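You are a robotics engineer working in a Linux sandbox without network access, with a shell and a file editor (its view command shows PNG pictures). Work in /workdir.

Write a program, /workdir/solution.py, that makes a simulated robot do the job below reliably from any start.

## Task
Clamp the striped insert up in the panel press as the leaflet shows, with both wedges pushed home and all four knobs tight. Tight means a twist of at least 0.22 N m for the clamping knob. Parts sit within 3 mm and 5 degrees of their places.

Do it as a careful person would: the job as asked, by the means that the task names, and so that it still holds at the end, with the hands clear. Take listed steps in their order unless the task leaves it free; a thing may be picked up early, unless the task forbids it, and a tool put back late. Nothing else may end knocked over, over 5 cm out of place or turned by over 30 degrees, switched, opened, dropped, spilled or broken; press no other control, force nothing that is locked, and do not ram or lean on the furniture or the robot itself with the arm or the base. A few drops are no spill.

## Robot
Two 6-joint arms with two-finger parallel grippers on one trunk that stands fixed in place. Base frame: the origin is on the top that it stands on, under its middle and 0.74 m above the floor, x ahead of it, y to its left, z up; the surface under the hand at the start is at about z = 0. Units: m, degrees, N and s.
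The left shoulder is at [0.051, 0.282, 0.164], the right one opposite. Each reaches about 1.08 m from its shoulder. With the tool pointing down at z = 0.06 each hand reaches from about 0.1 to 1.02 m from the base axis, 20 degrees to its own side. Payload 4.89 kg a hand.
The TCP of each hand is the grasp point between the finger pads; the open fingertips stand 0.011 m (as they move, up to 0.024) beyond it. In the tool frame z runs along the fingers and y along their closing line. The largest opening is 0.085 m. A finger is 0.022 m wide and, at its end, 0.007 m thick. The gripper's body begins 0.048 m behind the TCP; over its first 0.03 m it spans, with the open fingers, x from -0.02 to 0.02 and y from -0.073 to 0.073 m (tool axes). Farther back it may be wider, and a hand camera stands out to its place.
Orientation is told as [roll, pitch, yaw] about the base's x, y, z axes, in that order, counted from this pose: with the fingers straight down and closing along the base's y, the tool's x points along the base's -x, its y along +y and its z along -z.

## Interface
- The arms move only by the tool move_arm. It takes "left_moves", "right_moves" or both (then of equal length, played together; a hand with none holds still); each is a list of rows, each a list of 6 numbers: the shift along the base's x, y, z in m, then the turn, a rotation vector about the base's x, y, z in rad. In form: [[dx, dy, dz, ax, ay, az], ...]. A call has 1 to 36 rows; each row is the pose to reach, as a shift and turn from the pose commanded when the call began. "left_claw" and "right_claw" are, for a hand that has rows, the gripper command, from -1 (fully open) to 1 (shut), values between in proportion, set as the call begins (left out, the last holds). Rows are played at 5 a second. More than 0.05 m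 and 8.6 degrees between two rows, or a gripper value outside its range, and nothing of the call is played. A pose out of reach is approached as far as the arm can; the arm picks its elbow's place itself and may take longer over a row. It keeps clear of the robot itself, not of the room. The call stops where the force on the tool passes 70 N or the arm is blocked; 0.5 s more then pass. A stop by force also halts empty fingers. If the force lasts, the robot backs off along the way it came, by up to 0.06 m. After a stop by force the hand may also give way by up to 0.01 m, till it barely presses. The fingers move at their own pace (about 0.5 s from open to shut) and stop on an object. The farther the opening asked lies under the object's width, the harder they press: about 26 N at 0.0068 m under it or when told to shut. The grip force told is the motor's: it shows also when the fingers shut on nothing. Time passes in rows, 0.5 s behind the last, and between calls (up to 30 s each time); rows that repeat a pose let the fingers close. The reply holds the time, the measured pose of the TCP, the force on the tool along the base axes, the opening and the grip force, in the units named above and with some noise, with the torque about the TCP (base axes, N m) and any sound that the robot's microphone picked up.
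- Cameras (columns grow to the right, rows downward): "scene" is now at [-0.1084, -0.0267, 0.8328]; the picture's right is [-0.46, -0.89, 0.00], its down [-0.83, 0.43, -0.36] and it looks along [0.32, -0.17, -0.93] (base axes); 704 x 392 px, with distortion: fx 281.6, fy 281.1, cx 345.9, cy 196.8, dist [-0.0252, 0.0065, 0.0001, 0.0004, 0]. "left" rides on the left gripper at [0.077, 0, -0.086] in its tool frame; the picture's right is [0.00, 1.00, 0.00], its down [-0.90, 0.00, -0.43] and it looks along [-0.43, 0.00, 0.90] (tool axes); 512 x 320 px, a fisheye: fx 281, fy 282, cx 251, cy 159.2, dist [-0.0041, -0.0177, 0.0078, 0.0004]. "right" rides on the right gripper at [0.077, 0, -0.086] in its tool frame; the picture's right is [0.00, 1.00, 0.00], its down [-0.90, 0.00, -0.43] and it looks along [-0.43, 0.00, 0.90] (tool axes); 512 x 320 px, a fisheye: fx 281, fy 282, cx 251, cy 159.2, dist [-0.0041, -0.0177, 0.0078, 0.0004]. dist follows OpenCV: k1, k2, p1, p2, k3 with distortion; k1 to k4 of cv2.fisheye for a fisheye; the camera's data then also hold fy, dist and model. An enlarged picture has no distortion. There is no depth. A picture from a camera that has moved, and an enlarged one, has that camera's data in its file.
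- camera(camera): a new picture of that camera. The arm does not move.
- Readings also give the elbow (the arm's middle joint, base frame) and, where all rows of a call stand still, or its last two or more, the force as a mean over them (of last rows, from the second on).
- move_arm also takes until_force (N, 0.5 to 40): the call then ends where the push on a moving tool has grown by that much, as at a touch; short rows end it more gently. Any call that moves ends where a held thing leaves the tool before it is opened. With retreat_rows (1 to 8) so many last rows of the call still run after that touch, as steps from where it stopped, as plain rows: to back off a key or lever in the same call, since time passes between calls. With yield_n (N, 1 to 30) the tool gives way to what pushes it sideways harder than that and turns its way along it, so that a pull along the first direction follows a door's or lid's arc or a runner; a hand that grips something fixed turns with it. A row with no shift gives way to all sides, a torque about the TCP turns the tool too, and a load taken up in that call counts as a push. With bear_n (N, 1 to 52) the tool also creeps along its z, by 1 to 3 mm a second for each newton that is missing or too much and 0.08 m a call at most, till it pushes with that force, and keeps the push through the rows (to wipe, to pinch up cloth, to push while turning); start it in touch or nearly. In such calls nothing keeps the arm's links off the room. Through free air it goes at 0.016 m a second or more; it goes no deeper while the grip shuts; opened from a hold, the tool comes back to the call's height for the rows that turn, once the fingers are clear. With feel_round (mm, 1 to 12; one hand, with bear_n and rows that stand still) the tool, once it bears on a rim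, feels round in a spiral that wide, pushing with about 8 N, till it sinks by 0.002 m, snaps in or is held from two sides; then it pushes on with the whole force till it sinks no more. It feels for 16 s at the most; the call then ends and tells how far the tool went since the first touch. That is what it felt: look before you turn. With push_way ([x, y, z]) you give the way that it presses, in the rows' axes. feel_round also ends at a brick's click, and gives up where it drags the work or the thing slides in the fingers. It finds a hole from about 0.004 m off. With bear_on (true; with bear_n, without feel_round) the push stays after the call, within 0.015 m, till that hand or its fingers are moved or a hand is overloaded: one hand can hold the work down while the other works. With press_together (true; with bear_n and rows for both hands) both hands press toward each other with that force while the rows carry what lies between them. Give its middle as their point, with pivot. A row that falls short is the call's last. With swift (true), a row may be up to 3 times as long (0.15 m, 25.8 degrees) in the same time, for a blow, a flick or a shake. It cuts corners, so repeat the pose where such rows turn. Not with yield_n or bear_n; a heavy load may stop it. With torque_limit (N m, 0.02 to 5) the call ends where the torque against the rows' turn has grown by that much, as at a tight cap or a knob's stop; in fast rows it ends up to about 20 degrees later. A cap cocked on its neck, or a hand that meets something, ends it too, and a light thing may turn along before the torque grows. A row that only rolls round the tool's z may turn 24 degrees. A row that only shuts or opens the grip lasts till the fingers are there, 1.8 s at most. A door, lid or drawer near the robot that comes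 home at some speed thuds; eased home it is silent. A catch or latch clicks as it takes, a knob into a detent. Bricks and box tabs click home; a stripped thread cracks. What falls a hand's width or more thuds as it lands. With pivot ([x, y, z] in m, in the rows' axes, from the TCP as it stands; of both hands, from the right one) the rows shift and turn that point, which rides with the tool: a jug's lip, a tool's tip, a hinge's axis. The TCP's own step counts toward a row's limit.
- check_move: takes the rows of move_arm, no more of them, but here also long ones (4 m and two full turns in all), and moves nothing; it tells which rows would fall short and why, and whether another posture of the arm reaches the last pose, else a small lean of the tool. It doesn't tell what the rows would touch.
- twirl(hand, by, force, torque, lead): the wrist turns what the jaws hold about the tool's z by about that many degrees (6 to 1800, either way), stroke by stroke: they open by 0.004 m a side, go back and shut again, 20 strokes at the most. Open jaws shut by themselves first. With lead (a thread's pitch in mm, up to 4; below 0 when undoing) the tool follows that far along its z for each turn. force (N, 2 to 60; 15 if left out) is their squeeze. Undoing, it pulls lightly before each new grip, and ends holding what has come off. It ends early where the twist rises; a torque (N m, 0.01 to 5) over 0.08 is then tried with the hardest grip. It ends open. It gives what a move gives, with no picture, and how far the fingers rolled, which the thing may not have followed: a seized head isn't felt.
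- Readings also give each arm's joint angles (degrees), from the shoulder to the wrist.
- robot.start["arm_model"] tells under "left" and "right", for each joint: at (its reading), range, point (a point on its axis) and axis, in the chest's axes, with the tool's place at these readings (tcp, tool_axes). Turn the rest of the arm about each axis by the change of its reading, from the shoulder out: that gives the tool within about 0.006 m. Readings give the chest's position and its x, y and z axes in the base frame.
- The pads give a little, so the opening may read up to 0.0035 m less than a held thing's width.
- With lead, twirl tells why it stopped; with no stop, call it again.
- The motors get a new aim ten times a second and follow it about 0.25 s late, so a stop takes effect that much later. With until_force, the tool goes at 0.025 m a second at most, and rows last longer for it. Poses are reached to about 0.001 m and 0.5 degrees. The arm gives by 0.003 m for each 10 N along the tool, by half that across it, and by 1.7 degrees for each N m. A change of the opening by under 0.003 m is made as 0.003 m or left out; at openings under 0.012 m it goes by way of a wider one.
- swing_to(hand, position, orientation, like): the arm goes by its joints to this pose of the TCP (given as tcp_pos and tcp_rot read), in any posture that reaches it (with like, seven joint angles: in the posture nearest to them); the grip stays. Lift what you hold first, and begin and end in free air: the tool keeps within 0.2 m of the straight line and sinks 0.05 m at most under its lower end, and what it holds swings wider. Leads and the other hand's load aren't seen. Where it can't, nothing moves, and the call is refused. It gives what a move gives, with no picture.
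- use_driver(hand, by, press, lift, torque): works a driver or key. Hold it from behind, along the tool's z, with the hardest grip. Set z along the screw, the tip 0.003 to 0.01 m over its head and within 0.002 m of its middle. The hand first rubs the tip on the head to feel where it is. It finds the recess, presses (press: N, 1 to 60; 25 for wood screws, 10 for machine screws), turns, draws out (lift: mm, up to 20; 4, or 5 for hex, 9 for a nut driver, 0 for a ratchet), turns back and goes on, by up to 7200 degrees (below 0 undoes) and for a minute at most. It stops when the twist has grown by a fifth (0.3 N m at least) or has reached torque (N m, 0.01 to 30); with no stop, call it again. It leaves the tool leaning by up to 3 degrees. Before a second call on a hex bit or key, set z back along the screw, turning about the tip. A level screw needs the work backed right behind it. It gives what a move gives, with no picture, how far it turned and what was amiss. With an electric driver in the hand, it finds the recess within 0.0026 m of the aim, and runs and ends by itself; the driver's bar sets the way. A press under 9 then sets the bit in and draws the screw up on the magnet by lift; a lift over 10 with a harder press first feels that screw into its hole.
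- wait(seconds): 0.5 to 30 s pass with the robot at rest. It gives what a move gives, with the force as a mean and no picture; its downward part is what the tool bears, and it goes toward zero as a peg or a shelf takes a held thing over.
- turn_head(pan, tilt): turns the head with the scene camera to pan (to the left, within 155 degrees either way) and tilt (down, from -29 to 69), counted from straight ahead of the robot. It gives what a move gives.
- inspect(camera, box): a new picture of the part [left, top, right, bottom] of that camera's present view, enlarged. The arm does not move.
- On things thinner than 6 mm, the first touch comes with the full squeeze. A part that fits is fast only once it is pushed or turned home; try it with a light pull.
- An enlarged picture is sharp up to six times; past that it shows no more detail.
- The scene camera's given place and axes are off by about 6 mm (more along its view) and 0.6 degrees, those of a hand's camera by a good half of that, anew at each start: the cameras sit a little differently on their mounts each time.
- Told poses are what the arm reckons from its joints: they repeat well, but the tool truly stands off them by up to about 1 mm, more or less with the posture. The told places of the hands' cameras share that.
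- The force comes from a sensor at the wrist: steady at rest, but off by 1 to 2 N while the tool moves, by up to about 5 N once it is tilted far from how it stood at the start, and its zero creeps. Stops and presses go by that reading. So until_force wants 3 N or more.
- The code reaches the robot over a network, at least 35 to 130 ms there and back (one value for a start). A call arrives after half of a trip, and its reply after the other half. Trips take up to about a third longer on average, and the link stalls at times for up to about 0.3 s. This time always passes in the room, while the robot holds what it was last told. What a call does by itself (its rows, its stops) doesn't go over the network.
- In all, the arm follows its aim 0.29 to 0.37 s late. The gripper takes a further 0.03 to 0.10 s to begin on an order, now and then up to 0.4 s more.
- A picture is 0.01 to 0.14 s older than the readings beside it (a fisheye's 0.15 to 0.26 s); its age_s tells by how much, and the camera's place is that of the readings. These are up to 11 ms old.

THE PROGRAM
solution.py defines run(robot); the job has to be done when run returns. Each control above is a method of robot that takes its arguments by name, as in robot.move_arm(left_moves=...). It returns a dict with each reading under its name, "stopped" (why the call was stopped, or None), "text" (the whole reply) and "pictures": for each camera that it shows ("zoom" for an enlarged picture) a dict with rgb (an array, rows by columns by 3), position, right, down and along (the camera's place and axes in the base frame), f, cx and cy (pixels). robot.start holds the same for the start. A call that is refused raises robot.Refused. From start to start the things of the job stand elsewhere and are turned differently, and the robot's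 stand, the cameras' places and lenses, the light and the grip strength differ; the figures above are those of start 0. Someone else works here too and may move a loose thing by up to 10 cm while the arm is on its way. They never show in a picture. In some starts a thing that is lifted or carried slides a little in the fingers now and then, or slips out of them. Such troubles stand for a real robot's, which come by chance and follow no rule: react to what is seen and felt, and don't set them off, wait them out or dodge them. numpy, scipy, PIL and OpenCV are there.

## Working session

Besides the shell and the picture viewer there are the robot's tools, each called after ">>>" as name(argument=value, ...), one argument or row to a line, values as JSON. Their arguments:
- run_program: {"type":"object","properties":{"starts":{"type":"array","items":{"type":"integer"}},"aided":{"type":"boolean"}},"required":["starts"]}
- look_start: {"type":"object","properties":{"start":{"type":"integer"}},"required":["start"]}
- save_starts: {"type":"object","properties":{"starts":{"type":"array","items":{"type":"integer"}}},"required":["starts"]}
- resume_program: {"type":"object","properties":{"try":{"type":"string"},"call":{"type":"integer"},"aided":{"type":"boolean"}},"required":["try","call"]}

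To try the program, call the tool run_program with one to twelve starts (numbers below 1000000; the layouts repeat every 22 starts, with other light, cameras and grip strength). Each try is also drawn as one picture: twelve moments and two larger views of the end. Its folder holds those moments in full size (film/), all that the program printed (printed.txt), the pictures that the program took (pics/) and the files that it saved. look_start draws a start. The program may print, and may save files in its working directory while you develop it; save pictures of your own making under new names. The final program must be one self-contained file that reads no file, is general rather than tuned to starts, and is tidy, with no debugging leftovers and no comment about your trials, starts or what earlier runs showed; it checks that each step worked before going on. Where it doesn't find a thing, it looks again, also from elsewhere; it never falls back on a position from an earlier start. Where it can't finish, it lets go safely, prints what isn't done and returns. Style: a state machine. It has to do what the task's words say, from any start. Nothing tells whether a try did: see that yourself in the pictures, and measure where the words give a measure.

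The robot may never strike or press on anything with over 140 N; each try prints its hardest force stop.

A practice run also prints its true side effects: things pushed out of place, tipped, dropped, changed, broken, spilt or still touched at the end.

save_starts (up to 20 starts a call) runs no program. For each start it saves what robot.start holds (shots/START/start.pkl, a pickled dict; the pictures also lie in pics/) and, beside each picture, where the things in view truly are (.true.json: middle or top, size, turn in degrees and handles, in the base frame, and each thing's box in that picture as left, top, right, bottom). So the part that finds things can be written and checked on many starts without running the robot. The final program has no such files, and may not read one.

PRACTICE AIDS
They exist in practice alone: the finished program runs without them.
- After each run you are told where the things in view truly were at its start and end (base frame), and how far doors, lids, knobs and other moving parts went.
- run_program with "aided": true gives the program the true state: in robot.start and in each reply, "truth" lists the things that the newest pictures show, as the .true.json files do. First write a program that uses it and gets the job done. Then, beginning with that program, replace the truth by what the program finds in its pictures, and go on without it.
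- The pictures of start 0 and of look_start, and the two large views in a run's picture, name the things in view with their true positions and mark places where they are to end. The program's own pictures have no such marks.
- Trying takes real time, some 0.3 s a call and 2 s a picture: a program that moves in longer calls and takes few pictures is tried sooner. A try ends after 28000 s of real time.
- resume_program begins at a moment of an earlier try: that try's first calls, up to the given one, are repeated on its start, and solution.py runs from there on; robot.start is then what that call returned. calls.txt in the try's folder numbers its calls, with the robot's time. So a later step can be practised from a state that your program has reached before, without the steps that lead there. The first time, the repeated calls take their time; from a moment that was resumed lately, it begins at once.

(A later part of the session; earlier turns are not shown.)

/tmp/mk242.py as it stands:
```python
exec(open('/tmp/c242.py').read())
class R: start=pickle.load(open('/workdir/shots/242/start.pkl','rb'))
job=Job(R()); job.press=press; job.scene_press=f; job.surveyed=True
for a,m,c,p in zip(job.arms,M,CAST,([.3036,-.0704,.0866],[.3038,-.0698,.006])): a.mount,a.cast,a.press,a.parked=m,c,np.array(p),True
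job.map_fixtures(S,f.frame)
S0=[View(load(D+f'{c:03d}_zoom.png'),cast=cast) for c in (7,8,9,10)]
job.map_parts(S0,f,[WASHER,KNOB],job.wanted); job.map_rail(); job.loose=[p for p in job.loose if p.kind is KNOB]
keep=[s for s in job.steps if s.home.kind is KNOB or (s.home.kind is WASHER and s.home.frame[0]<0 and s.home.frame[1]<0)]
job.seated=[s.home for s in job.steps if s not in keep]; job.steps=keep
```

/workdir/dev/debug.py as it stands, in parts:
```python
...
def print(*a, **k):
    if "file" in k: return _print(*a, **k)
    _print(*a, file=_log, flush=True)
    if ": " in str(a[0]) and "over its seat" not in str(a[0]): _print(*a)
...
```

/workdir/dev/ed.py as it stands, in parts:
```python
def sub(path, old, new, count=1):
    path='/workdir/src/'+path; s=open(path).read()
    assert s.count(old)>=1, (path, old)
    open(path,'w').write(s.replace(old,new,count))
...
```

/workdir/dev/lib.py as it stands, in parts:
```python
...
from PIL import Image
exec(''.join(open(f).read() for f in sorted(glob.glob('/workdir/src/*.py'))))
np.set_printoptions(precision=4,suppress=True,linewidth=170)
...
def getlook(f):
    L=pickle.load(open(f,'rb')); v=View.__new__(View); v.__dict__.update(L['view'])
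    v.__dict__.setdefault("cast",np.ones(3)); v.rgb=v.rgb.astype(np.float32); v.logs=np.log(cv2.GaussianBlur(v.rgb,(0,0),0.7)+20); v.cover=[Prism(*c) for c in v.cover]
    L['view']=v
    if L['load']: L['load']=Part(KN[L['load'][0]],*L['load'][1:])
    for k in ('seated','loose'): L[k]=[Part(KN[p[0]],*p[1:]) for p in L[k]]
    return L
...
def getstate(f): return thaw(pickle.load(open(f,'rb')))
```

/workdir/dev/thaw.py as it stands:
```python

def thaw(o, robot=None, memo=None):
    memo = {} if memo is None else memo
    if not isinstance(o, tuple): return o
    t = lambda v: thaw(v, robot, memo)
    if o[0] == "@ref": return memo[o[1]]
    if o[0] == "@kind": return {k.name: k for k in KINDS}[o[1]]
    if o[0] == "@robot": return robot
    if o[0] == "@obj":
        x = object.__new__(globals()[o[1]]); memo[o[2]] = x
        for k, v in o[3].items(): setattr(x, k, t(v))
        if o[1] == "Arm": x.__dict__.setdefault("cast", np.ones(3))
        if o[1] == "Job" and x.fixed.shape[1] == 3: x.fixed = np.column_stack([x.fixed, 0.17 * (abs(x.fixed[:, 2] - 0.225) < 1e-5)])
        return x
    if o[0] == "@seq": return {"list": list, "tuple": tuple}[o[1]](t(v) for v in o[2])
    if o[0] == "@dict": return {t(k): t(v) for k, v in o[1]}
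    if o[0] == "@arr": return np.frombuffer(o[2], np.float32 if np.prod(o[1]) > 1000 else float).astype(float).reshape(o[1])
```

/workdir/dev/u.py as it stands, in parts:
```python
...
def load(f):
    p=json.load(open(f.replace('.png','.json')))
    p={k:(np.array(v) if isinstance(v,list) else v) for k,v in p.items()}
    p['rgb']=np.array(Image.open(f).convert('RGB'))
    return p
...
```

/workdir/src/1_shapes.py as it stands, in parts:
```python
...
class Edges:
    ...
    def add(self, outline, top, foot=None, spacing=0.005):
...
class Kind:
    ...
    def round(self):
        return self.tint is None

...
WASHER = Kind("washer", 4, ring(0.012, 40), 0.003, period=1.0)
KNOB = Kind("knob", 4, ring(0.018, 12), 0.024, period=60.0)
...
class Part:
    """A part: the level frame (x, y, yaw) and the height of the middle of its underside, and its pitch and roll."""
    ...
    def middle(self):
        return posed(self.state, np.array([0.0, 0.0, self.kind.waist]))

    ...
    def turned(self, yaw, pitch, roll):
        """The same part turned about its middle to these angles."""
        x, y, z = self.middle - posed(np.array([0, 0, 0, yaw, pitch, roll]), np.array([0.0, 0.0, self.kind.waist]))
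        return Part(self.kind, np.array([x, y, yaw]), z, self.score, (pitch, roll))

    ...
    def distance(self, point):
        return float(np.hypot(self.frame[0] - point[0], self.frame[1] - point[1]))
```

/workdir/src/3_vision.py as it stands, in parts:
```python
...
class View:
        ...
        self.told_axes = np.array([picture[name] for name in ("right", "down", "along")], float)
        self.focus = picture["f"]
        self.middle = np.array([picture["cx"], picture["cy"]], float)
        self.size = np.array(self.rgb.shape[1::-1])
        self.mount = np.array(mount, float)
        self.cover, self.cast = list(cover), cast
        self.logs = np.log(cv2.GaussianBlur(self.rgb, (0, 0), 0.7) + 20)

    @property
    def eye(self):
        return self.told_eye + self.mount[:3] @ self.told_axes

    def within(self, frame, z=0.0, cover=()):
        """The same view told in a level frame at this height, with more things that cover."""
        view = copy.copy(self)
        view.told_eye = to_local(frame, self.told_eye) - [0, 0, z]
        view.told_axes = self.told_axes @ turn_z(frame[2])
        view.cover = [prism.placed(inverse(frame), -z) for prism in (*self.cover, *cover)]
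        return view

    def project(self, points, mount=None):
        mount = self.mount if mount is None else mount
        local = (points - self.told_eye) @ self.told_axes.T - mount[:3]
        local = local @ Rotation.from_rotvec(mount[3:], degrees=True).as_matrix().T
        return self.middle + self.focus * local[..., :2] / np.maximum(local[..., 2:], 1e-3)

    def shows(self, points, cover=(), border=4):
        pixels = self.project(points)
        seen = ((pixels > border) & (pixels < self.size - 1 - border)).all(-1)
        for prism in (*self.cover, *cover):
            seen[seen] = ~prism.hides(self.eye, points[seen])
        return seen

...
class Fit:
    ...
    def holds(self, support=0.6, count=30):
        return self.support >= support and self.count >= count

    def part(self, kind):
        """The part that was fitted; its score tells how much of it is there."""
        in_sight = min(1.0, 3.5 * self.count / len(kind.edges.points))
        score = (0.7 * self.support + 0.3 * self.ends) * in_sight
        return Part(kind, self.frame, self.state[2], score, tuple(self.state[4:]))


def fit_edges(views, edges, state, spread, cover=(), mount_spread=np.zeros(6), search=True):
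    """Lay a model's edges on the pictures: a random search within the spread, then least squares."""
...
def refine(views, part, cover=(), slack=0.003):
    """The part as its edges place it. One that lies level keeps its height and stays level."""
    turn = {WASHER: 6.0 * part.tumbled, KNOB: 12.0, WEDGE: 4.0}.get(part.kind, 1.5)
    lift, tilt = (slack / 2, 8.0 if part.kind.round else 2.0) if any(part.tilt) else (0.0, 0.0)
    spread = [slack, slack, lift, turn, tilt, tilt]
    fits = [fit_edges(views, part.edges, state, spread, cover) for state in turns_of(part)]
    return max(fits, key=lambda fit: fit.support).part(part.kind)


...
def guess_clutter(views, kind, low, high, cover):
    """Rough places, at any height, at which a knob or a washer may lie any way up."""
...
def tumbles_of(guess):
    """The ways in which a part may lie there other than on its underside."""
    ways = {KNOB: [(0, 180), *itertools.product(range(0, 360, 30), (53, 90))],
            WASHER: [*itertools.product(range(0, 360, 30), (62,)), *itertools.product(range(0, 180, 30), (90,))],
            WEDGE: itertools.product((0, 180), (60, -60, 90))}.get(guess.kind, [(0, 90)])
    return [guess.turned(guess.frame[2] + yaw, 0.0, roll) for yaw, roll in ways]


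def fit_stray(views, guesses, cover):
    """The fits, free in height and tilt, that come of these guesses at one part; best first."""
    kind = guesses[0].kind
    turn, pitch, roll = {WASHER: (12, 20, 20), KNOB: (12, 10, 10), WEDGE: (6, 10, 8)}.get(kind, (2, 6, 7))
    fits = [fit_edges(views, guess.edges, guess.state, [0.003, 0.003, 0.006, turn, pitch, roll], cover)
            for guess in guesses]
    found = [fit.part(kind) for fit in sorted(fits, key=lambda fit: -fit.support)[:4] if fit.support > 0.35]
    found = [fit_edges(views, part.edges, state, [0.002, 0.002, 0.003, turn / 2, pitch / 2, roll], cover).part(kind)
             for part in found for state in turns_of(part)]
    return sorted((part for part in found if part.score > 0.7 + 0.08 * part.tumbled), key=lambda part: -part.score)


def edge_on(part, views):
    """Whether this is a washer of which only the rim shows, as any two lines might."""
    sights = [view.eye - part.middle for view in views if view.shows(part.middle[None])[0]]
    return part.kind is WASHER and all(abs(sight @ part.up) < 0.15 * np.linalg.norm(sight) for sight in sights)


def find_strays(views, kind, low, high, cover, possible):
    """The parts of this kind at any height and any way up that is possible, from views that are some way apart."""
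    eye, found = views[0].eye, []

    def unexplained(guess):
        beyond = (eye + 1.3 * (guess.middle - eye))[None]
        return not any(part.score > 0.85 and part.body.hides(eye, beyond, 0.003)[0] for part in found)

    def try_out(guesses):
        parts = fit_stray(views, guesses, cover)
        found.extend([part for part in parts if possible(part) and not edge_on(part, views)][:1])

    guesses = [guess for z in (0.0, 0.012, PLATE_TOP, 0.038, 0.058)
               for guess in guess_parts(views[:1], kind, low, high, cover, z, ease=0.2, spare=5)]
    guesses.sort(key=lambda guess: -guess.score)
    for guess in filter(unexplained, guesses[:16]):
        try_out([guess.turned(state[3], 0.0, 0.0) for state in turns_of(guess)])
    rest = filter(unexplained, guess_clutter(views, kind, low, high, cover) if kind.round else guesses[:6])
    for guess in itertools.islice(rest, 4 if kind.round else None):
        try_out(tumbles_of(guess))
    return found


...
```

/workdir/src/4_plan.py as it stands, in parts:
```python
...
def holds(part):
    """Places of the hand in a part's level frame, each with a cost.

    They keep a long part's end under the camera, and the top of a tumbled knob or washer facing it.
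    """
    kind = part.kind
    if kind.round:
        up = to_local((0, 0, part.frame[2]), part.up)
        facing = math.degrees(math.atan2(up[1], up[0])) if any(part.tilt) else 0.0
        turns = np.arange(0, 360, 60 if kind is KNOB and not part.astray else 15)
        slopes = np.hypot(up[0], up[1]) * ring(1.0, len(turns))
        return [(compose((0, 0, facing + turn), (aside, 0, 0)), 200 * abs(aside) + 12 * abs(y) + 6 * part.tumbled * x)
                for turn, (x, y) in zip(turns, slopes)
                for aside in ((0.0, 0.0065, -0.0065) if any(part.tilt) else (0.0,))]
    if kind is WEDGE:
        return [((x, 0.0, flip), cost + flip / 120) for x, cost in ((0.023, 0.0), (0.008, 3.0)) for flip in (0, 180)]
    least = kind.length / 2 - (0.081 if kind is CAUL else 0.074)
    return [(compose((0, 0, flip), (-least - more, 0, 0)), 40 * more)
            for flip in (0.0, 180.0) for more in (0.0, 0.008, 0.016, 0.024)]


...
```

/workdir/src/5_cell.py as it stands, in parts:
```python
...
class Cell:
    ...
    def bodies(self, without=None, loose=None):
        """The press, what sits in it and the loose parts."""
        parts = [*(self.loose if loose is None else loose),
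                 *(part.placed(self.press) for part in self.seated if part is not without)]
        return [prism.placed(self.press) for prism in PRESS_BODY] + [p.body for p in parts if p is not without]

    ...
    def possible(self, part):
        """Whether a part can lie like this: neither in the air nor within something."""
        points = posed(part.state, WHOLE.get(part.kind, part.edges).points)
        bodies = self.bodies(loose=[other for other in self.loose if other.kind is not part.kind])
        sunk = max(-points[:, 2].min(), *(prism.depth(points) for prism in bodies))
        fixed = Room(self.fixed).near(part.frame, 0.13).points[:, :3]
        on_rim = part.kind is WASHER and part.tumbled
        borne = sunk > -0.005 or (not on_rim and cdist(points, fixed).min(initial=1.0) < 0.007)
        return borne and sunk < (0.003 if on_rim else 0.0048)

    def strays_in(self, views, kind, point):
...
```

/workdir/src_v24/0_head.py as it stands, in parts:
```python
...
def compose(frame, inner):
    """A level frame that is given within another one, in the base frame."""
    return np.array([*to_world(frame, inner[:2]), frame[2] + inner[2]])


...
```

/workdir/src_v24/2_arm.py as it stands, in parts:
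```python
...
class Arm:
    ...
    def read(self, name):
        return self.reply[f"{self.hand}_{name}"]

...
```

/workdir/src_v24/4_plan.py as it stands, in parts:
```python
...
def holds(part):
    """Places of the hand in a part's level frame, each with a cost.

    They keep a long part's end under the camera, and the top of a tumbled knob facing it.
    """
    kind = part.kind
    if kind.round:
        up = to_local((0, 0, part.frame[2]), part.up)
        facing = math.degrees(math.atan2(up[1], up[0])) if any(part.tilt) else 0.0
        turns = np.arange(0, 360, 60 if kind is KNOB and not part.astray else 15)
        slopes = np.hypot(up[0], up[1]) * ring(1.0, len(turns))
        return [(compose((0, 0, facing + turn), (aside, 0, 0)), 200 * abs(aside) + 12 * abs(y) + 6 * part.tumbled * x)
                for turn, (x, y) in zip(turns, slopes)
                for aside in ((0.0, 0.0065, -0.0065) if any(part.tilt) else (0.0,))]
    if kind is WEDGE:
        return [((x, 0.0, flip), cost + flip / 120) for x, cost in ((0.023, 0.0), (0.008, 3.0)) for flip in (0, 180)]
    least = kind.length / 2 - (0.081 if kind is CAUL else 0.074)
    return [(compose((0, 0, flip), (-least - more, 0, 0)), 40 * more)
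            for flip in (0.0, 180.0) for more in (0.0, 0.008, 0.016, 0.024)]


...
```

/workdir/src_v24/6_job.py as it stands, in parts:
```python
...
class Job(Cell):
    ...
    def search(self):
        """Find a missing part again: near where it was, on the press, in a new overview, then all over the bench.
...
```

```bash
cd /workdir && cat > /tmp/e.py <<'E'
from ed import *
V,P='3_vision.py','4_plan.py'
s=open('/workdir/src/'+V).read()
a,b=s.index('def edge_on('),s.index('def find_strays(')
s=s[:a]+'''def shows_its_face(washer, views, cover):
    """Whether the view that sees most of its face bears a washer out; its rim alone is like any two lines."""
    def facing(view):
        sight = view.eye - washer.middle
        return abs(sight @ washer.up) / np.linalg.norm(sight) * view.shows(washer.middle[None])[0]

    view = max(views, key=facing)
    fit = fit_edges([view], washer.edges, washer.state, [0.0005, 0.0005, 0.0005, 1.0, 1.0, 1.0], cover, search=False)
    return facing(view) > 0.23 and fit.holds(0.72, 45)


'''+s[b:]
open('/workdir/src/'+V,'w').write(s)
sub(V,'''        parts = fit_stray(views, guesses, cover)
        found.extend([part for part in parts if possible(part) and not edge_on(part, views)][:1])
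''','''        parts = [part for part in fit_stray(views, guesses, cover) if possible(part)]
        found.extend([part for part in parts if not part.on_rim or shows_its_face(part, views, cover)][:1])
''')
sub(V,'''    return sorted((part for part in found if part.score > 0.7 + 0.08 * part.tumbled), key=lambda part: -part.score)
''','''    found = [part for part in found if part.score > (0.78 if part.tumbled and not part.on_rim else 0.7)]
    return sorted(found, key=lambda part: -part.score)
''')
sub(V,'WASHER: 6.0 * part.tumbled','WASHER: 6.0 * part.on_rim')
sub('1_shapes.py','''    @property
    def edges(self):
''','''    @property
    def on_rim(self):
        return self.kind is WASHER and self.tumbled

    @property
    def edges(self):
''')
sub('5_cell.py','''        on_rim = part.kind is WASHER and part.tumbled
        borne = sunk > -0.005 or (not on_rim and cdist(points, fixed).min(initial=1.0) < 0.007)
        return borne and sunk < (0.003 if on_rim else 0.0048)
''','''        borne = sunk > -0.005 or (not part.on_rim and cdist(points, fixed).min(initial=1.0) < 0.007)
        return borne and sunk < (0.003 if part.on_rim else 0.0048)
''')
sub(P,'the top of a tumbled knob or washer facing it.','the top of a tumbled knob facing it.')
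sub(P,'''        return [(compose((0, 0, facing + turn), (aside, 0, 0)), 200 * abs(aside) + 12 * abs(y) + 6 * part.tumbled * x)
''','''        one_sided = kind is KNOB and part.tumbled
        return [(compose((0, 0, facing + turn), (aside, 0, 0)), 200 * abs(aside) + 12 * abs(y) + 6 * one_sided * x)
''')
E
PYTHONPATH=dev:$PYTHONPATH python3 /tmp/e.py && ./build.sh && python3 dev/lint.py
cat > /tmp/t10.py <<'E'
exec(open('/workdir/dev/lib.py').read())
import re
from multiprocessing import Pool
D='/workdir/runs/042_start242/'
looks=sorted(int(re.search(r'look_(\d+)',f)[1]) for f in glob.glob(D+'look_*.pkl'))
T=[looks[i:i+3] for i in range(len(looks)-2) if looks[i+1]-looks[i] in(3,4) and looks[i+2]-looks[i+1] in (3,4)]
job=getstate(D+'state_508_search.pkl')
cases=[];seen=set();used=set()
for L in T:
    if L[0] in used: continue
    ps=[pickle.load(open(D+f'look_{l}.pkl','rb'))['pose'] for l in L]
    if not all(abs(np.linalg.norm(p[:2]-ps[0][:2])-.064)<.004 for p in ps[1:]): continue
    used|=set(L); key=tuple(np.round(ps[0][:2],2))
    if key not in seen: seen.add(key); cases.append((L,ps[0][:2]))
def one(c):
    L,pt=c
    F=job.strays_in([getlook(D+f'look_{l}.pkl')['view'] for l in L],WASHER,pt)
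    return L[0],np.round(pt,2).tolist(),round(float(np.hypot(*(pt-[.486,-.098]))),2),[(np.round(p.middle,3).tolist(),np.round(p.up,2).tolist(),round(float(p.score),2)) for p in F]
print(len(cases))
with Pool(2) as Q:
    for r in Q.imap(one,cases):
        if r[3] or r[2]<.17: print(*r,flush=True)
E
OMP_NUM_THREADS=1 OPENBLAS_NUM_THREADS=1 timeout 570 python3 /tmp/t10.py
```

```text
2308 lines; long: []
21
693 [0.52, -0.07] 0.05 []
704 [0.43, 0.02] 0.13 [([0.486, -0.098, 0.011], [-0.49, 0.87, 0.01], 0.81)]
721 [0.49, -0.1] 0.0 []
732 [0.39, -0.04] 0.11 [([0.485, -0.098, 0.01], [-0.49, 0.87, 0.03], 0.76)]
741 [0.4, -0.04] 0.11 [([0.485, -0.098, 0.011], [-0.48, 0.87, 0.03], 0.78)]
918 [0.43, 0.01] 0.13 []
```

```bash
cd /workdir && cat > /tmp/t11.py <<'E'
exec(open('/workdir/dev/lib.py').read())
D='/workdir/runs/042_start242/'
job=getstate(D+'state_508_search.pkl'); cov=job.bodies()+job.shades
g=Part(WASHER,np.array([.4857,-.0978,0]),.0095).turned(29.5,0,90); P=g.middle; tiles=[]
for L,pt in (((693,696,699),(.52,-.07)),((721,724,727),(.49,-.1)),((918,921,924),(.43,.01))):
    vs=[getlook(D+f'look_{l}.pkl')['view'] for l in L]; pt=np.array(pt)
    G=guess_clutter(vs,WASHER,pt-.132,pt+.132,cov)
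    print(L,[(round(q.distance(P),3),round(float(q.middle[2]),3),round(float(q.score),2)) for q in G[:6]])
    o=[]
    for v in vs:
        ft=fit_edges([v],g.edges,g.state,[.0005,.0005,.0005,1,1,1],cov,search=False); o.append((round(float(abs((v.eye-P)@g.up)/np.linalg.norm(v.eye-P)),2),round(float(ft.support),2),ft.count))
        u=v.project(P[None])[0]; r=int(.03*v.focus/np.linalg.norm(v.eye-P))
        tiles.append(cv2.resize(cv2.getRectSubPix(v.rgb,(2*r,2*r),tuple(map(float,u))),(150,150),interpolation=cv2.INTER_CUBIC).clip(0,255).astype(np.uint8))
    print('  ',o)
    q=min(G,key=lambda q:q.distance(P)); print('  ',[(np.round(p.middle,3).tolist(),np.round(p.up,2).tolist(),round(float(p.score),2),bool(job.possible(p))) for p in fit_stray(vs,tumbles_of(q),cov)])
Image.fromarray(np.hstack(tiles)).save('/tmp/a.png')
E
python3 /tmp/t11.py
```

```text
(693, 696, 699) [(0.005, 0.014, 0.67), (0.074, 0.074, 0.47), (0.1, 0.042, 0.39), (0.072, 0.074, 0.38), (0.125, 0.028, 0.37), (0.106, 0.056, 0.36)]
   [(0.05, 0.97, 73), (0.08, 0.8, 75), (0.24, 0.89, 76)]
   [([0.486, -0.098, 0.011], [0.49, -0.87, -0.01], 0.86, True), ([0.486, -0.098, 0.011], [-0.49, 0.87, 0.01], 0.85, True), ([0.486, -0.098, 0.011], [0.49, -0.87, -0.01], 0.85, True), ([0.486, -0.098, 0.011], [-0.49, 0.87, 0.01], 0.85, True)]
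(721, 724, 727) [(0.001, 0.014, 0.6), (0.077, 0.074, 0.47), (0.092, 0.056, 0.42), (0.102, 0.056, 0.39), (0.084, 0.042, 0.38), (0.095, 0.028, 0.37)]
   [(0.23, 0.79, 73), (0.38, 0.92, 75), (0.3, 0.81, 73)]
   [([0.496, -0.102, 0.021], [-0.98, -0.02, -0.2], 0.75, False)]
(918, 921, 924) [(0.002, 0.014, 0.57), (0.014, 0.056, 0.42), (0.161, 0.042, 0.34), (0.105, 0.042, 0.33), (0.087, 0.042, 0.33), (0.144, 0.028, 0.32)]
   [(0.34, 0.82, 74), (0.42, 0.79, 73), (0.15, 0.69, 72)]
   [([0.486, -0.099, 0.01], [-0.48, 0.87, -0.02], 0.74, True)]
```

View /tmp/a.png

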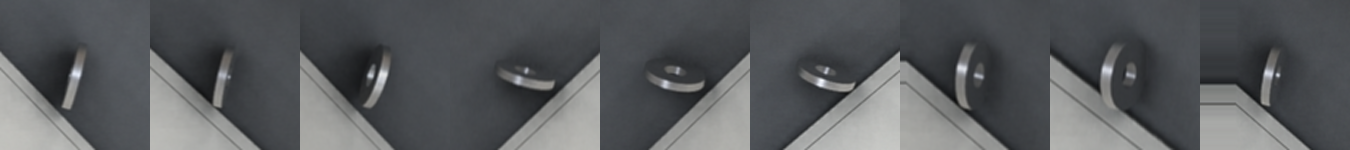

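```bash
cd /workdir && diff -r src_v24 src | head -400
```

```text
diff -r src_v24/1_shapes.py src/1_shapes.py
152a153,155
> WHOLE_WASHER = Edges(plain=False).add(WASHER.outline, WASHER.height, 0.0)
> WHOLE_WASHER.add(ring(0.00425, 16)[::-1], WASHER.height).add(ring(0.00425, 16)[::-1], None, 0.0)
> WHOLE = {KNOB: WHOLE_KNOB, WASHER: WHOLE_WASHER}
228a232,235
>     def on_rim(self):
>         return self.kind is WASHER and self.tumbled
> 
>     @property
230c237
<         return WHOLE_KNOB if self.kind is KNOB and self.tumbled else self.kind.edges
---
>         return WHOLE[self.kind] if self.kind.round and self.tumbled else self.kind.edges
diff -r src_v24/3_vision.py src/3_vision.py
338c338
<     turn = {WASHER: 0.0, KNOB: 12.0, WEDGE: 4.0}.get(part.kind, 1.5)
---
>     turn = {WASHER: 6.0 * part.on_rim, KNOB: 12.0, WEDGE: 4.0}.get(part.kind, 1.5)
389,390c389,390
< def guess_clutter(views, low, high, cover):
<     """Rough places, at any height, at which a knob may lie any way up."""
---
> def guess_clutter(views, kind, low, high, cover):
>     """Rough places, at any height, at which a knob or a washer may lie any way up."""
394,397c394,397
<         score = np.mean([plan.clutter(KNOB.length / 2) for plan in plans], axis=0)
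<         guesses += [Part(KNOB, np.array([*plans[0].xy[cell], 0.0]), z - KNOB.waist, score[cell])
<                     for cell in plans[0].peaks(score, 0.28, 0.025, 3)]
<     return distinct(guesses)[:4]
---
>         score = np.mean([plan.clutter(kind.length / 2) for plan in plans], axis=0)
>         guesses += [Part(kind, np.array([*plans[0].xy[cell], 0.0]), z - kind.waist, score[cell])
>                     for cell in plans[0].peaks(score, 0.28, 0.025, kind.count + 1)]
>     return distinct(guesses)
402a403
>             WASHER: [*itertools.product(range(0, 360, 30), (62,)), *itertools.product(range(0, 180, 30), (90,))],
416c417,429
<     return sorted((part for part in found if part.score > 0.7 + 0.08 * part.tumbled), key=lambda part: -part.score)
---
>     found = [part for part in found if part.score > (0.78 if part.tumbled and not part.on_rim else 0.7)]
>     return sorted(found, key=lambda part: -part.score)
> 
> 
> def shows_its_face(washer, views, cover):
>     """Whether the view that sees most of its face bears a washer out; its rim alone is like any two lines."""
>     def facing(view):
>         sight = view.eye - washer.middle
>         return abs(sight @ washer.up) / np.linalg.norm(sight) * view.shows(washer.middle[None])[0]
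> 
>     view = max(views, key=facing)
>     fit = fit_edges([view], washer.edges, washer.state, [0.0005, 0.0005, 0.0005, 1.0, 1.0, 1.0], cover, search=False)
>     return facing(view) > 0.23 and fit.holds(0.72, 45)
428c441,442
<         found.extend([part for part in fit_stray(views, guesses, cover) if possible(part)][:1])
---
>         parts = [part for part in fit_stray(views, guesses, cover) if possible(part)]
>         found.extend([part for part in parts if not part.on_rim or shows_its_face(part, views, cover)][:1])
435,437c449,451
<     if kind is not WASHER:
<         for guess in filter(unexplained, guess_clutter(views, low, high, cover) if kind is KNOB else guesses[:6]):
<             try_out(tumbles_of(guess))
---
>     rest = filter(unexplained, guess_clutter(views, kind, low, high, cover) if kind.round else guesses[:6])
>     for guess in itertools.islice(rest, 4 if kind.round else None):
>         try_out(tumbles_of(guess))
diff -r src_v24/4_plan.py src/4_plan.py
91c91,92
<         return [(compose((0, 0, facing + turn), (aside, 0, 0)), 200 * abs(aside) + 12 * abs(y) + 6 * part.tumbled * x)
---
>         one_sided = kind is KNOB and part.tumbled
>         return [(compose((0, 0, facing + turn), (aside, 0, 0)), 200 * abs(aside) + 12 * abs(y) + 6 * one_sided * x)
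137c138,139
<         return (0.0,) if load.tumbled and abs(y) < 0.3 and x < 0.3 else ()
---
>         upright = kind is WASHER and abs(x) > 0.94
>         return (0.0,) if load.tumbled and abs(y) < 0.3 and (x < 0.3 or upright) else ()
diff -r src_v24/5_cell.py src/5_cell.py
323c323
<         points = posed(part.state, (WHOLE_KNOB if part.kind is KNOB else part.kind.edges).points)
---
>         points = posed(part.state, WHOLE.get(part.kind, part.edges).points)
327,328c327,328
<         borne = sunk > -0.005 or cdist(points, fixed).min(initial=1.0) < 0.007
<         return borne and sunk < 0.0048 and not (part.kind is WASHER and part.tumbled)
---
>         borne = sunk > -0.005 or (not part.on_rim and cdist(points, fixed).min(initial=1.0) < 0.007)
>         return borne and sunk < (0.003 if part.on_rim else 0.0048)
```

```bash
cd /workdir && cat /tmp/t10.py; echo ------; cat /tmp/t11.py; echo ------; cat /tmp/t7.py; echo -----; cat /tmp/exp242.py; ls runs | tail -20
```

```text
exec(open('/workdir/dev/lib.py').read())
import re
from multiprocessing import Pool
D='/workdir/runs/042_start242/'
looks=sorted(int(re.search(r'look_(\d+)',f)[1]) for f in glob.glob(D+'look_*.pkl'))
T=[looks[i:i+3] for i in range(len(looks)-2) if looks[i+1]-looks[i] in(3,4) and looks[i+2]-looks[i+1] in (3,4)]
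job=getstate(D+'state_508_search.pkl')
cases=[];seen=set();used=set()
for L in T:
    if L[0] in used: continue
    ps=[pickle.load(open(D+f'look_{l}.pkl','rb'))['pose'] for l in L]
    if not all(abs(np.linalg.norm(p[:2]-ps[0][:2])-.064)<.004 for p in ps[1:]): continue
    used|=set(L); key=tuple(np.round(ps[0][:2],2))
    if key not in seen: seen.add(key); cases.append((L,ps[0][:2]))
def one(c):
    L,pt=c
    F=job.strays_in([getlook(D+f'look_{l}.pkl')['view'] for l in L],WASHER,pt)
    return L[0],np.round(pt,2).tolist(),round(float(np.hypot(*(pt-[.486,-.098]))),2),[(np.round(p.middle,3).tolist(),np.round(p.up,2).tolist(),round(float(p.score),2)) for p in F]
print(len(cases))
with Pool(2) as Q:
    for r in Q.imap(one,cases):
        if r[3] or r[2]<.17: print(*r,flush=True)
------
exec(open('/workdir/dev/lib.py').read())
D='/workdir/runs/042_start242/'
job=getstate(D+'state_508_search.pkl'); cov=job.bodies()+job.shades
g=Part(WASHER,np.array([.4857,-.0978,0]),.0095).turned(29.5,0,90); P=g.middle; tiles=[]
for L,pt in (((693,696,699),(.52,-.07)),((721,724,727),(.49,-.1)),((918,921,924),(.43,.01))):
    vs=[getlook(D+f'look_{l}.pkl')['view'] for l in L]; pt=np.array(pt)
    G=guess_clutter(vs,WASHER,pt-.132,pt+.132,cov)
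    print(L,[(round(q.distance(P),3),round(float(q.middle[2]),3),round(float(q.score),2)) for q in G[:6]])
    o=[]
    for v in vs:
        ft=fit_edges([v],g.edges,g.state,[.0005,.0005,.0005,1,1,1],cov,search=False); o.append((round(float(abs((v.eye-P)@g.up)/np.linalg.norm(v.eye-P)),2),round(float(ft.support),2),ft.count))
        u=v.project(P[None])[0]; r=int(.03*v.focus/np.linalg.norm(v.eye-P))
        tiles.append(cv2.resize(cv2.getRectSubPix(v.rgb,(2*r,2*r),tuple(map(float,u))),(150,150),interpolation=cv2.INTER_CUBIC).clip(0,255).astype(np.uint8))
    print('  ',o)
    q=min(G,key=lambda q:q.distance(P)); print('  ',[(np.round(p.middle,3).tolist(),np.round(p.up,2).tolist(),round(float(p.score),2),bool(job.possible(p))) for p in fit_stray(vs,tumbles_of(q),cov)])
Image.fromarray(np.hstack(tiles)).save('/tmp/a.png')
------
exec(open('/tmp/mk242.py').read())
src=open('/workdir/dev/debug.py').read()
class Counted: pass
exec(src[src.index('def freeze'):src.index('def _wrap')])
job.robot=Counted()
for a in job.arms: a.robot=job.robot; a.reply={'t':0}
import os; os.makedirs('/tmp/r242',exist_ok=True)
pickle.dump(freeze(job),open('/tmp/r242/state_508_search.pkl','wb'))
-----

def experiment(job):
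    for arm in job.arms:
        arm.reply = job.robot.start; arm.resync()
    job.run(job.search)
035_start51
035_start52
035_start53
035_start54
035_start57
035_start61
035_start63
041_start203
041_start215
041_start223
041_start241
041_start242
041_start244
041_start253
041_start262
041_start265
041_start285
041_start32
041_start57
042_start242
```

```bash
cd /workdir && sed -n 325,460p src/3_vision.py
```

```text
    return max(views, key=lambda view: view.shows(points).mean() + 1e-5 * view.focus)


def turns_of(part):
    """The states that a rough sight of the part leaves open."""
    turn = Rotation.from_euler("ZYX", part.state[3:], degrees=True)
    angles = {WEDGE: (0, 180), KNOB: (0, 20, -20)}.get(part.kind, (0,))
    spins = [Rotation.from_euler("z", angle, degrees=True) for angle in angles]
    return [np.r_[part.state[:3], (turn * spin).as_euler("ZYX", degrees=True).round(6)] for spin in spins]


def refine(views, part, cover=(), slack=0.003):
    """The part as its edges place it. One that lies level keeps its height and stays level."""
    turn = {WASHER: 6.0 * part.on_rim, KNOB: 12.0, WEDGE: 4.0}.get(part.kind, 1.5)
    lift, tilt = (slack / 2, 8.0 if part.kind.round else 2.0) if any(part.tilt) else (0.0, 0.0)
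    spread = [slack, slack, lift, turn, tilt, tilt]
    fits = [fit_edges(views, part.edges, state, spread, cover) for state in turns_of(part)]
    return max(fits, key=lambda fit: fit.support).part(part.kind)


def guess_parts(views, kind, low, high, cover, z, ease=0.0, spare=18):
    """Rough places at which the bench, seen from above, looks like a part of this kind."""
    if not kind.round:
        plan = Plan(views, low, high, 0.002, z + kind.height - 0.001, cover)
        width, step = (0.015, 10) if kind is WEDGE else (kind.width, 3)
        score, yaws = plan.rectangles(plan.likeness(kind.tint), kind.length, width, np.arange(0, 180, step))
        return [Part(kind, np.array([*plan.xy[cell], yaws[cell]]), z, score[cell])
                for cell in plan.peaks(score, 0.4 - ease, 0.015, kind.count + spare)]
    plan = Plan(views, low, high, 0.001, z + kind.height, cover)
    if kind is WASHER:
        score = 0.6 * plan.roundness(0.012) + 0.4 * plan.roundness(0.00425)
    else:
        grey = (abs(plan.tint[..., :2]).max(-1) < 0.13) & plan.known
        dull = np.clip((0.6 - plan.tint[..., 2]) / 0.4, 0, 1)
        score = plan.roundness(0.005) * plan.band_mean(grey * dull, 0.008, 0.014) ** 2
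    return [Part(kind, np.array([*plan.xy[cell], 0.0]), z, score[cell])
            for cell in plan.peaks(score, 0.55 - ease, 0.02, kind.count + 2)]


def distinct(found, before=()):
    """The best of the findings that claim a spot, unless one from before has it."""
    parts = []
    for part in sorted(found, key=lambda p: -p.score):
        if not any(overlap(part, other) for other in (*before, *parts)):
            parts.append(part)
    return parts


def find_parts(views, kinds, low, high, cover, z=None):
    """The likely parts of these kinds that lie level between two corners of the bench."""
    parts = []
    for kind in kinds:
        found = []
        taken = [other.body for other in parts if other.kind is CAUL]
        height = RAIL_TOP * (kind is WASHER) if z is None else z
        for guess in guess_parts(views, kind, low, high, [*cover, *taken], height):
            part = refine([sharpest(views, guess)], guess, cover)
            if part.score > (0.35 if kind is KNOB else 0.5) and part.distance(guess.frame) < 0.015:
                part.score = (part.score + guess.score) / 2
                found.append(part)
        parts += distinct(found, parts)
    return parts


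def guess_clutter(views, kind, low, high, cover):
    """Rough places, at any height, at which a knob or a washer may lie any way up."""
    guesses = []
    for z in (0.014, 0.028, 0.042, 0.056, 0.074):
        plans = [Plan([view], low, high, 0.001, z, cover) for view in views]
        score = np.mean([plan.clutter(kind.length / 2) for plan in plans], axis=0)
        guesses += [Part(kind, np.array([*plans[0].xy[cell], 0.0]), z - kind.waist, score[cell])
                    for cell in plans[0].peaks(score, 0.28, 0.025, kind.count + 1)]
    return distinct(guesses)


def tumbles_of(guess):
    """The ways in which a part may lie there other than on its underside."""
    ways = {KNOB: [(0, 180), *itertools.product(range(0, 360, 30), (53, 90))],
            WASHER: [*itertools.product(range(0, 360, 30), (62,)), *itertools.product(range(0, 180, 30), (90,))],
            WEDGE: itertools.product((0, 180), (60, -60, 90))}.get(guess.kind, [(0, 90)])
    return [guess.turned(guess.frame[2] + yaw, 0.0, roll) for yaw, roll in ways]


def fit_stray(views, guesses, cover):
    """The fits, free in height and tilt, that come of these guesses at one part; best first."""
    kind = guesses[0].kind
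    turn, pitch, roll = {WASHER: (12, 20, 20), KNOB: (12, 10, 10), WEDGE: (6, 10, 8)}.get(kind, (2, 6, 7))
    fits = [fit_edges(views, guess.edges, guess.state, [0.003, 0.003, 0.006, turn, pitch, roll], cover)
            for guess in guesses]
    found = [fit.part(kind) for fit in sorted(fits, key=lambda fit: -fit.support)[:4] if fit.support > 0.35]
    found = [fit_edges(views, part.edges, state, [0.002, 0.002, 0.003, turn / 2, pitch / 2, roll], cover).part(kind)
             for part in found for state in turns_of(part)]
    found = [part for part in found if part.score > (0.78 if part.tumbled and not part.on_rim else 0.7)]
    return sorted(found, key=lambda part: -part.score)


def shows_its_face(washer, views, cover):
    """Whether the view that sees most of its face bears a washer out; its rim alone is like any two lines."""
    def facing(view):
        sight = view.eye - washer.middle
        return abs(sight @ washer.up) / np.linalg.norm(sight) * view.shows(washer.middle[None])[0]

    view = max(views, key=facing)
    fit = fit_edges([view], washer.edges, washer.state, [0.0005, 0.0005, 0.0005, 1.0, 1.0, 1.0], cover, search=False)
    return facing(view) > 0.23 and fit.holds(0.72, 45)


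def find_strays(views, kind, low, high, cover, possible):
    """The parts of this kind at any height and any way up that is possible, from views that are some way apart."""
    eye, found = views[0].eye, []

    def unexplained(guess):
        beyond = (eye + 1.3 * (guess.middle - eye))[None]
        return not any(part.score > 0.85 and part.body.hides(eye, beyond, 0.003)[0] for part in found)

    def try_out(guesses):
        parts = [part for part in fit_stray(views, guesses, cover) if possible(part)]
        found.extend([part for part in parts if not part.on_rim or shows_its_face(part, views, cover)][:1])

    guesses = [guess for z in (0.0, 0.012, PLATE_TOP, 0.038, 0.058)
               for guess in guess_parts(views[:1], kind, low, high, cover, z, ease=0.2, spare=5)]
    guesses.sort(key=lambda guess: -guess.score)
    for guess in filter(unexplained, guesses[:16]):
        try_out([guess.turned(state[3], 0.0, 0.0) for state in turns_of(guess)])
    rest = filter(unexplained, guess_clutter(views, kind, low, high, cover) if kind.round else guesses[:6])
    for guess in itertools.islice(rest, 4 if kind.round else None):
        try_out(tumbles_of(guess))
    return found


def end_guesses(view, load):
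    """Where along the hand the load may be, by the first step of colour on the way out to its near end."""
    kind, top = load.kind, load.z + load.kind.height
    along = np.arange(-0.016, -0.125, -0.0002)
    lanes = np.array([-0.009, -0.008, 0.008, 0.009]) if kind is CAUL else np.linspace(-0.002, 0.002, 4)
    lines = np.array([[(x, load.frame[1] + y, top) for x in along] for y in lanes])
```

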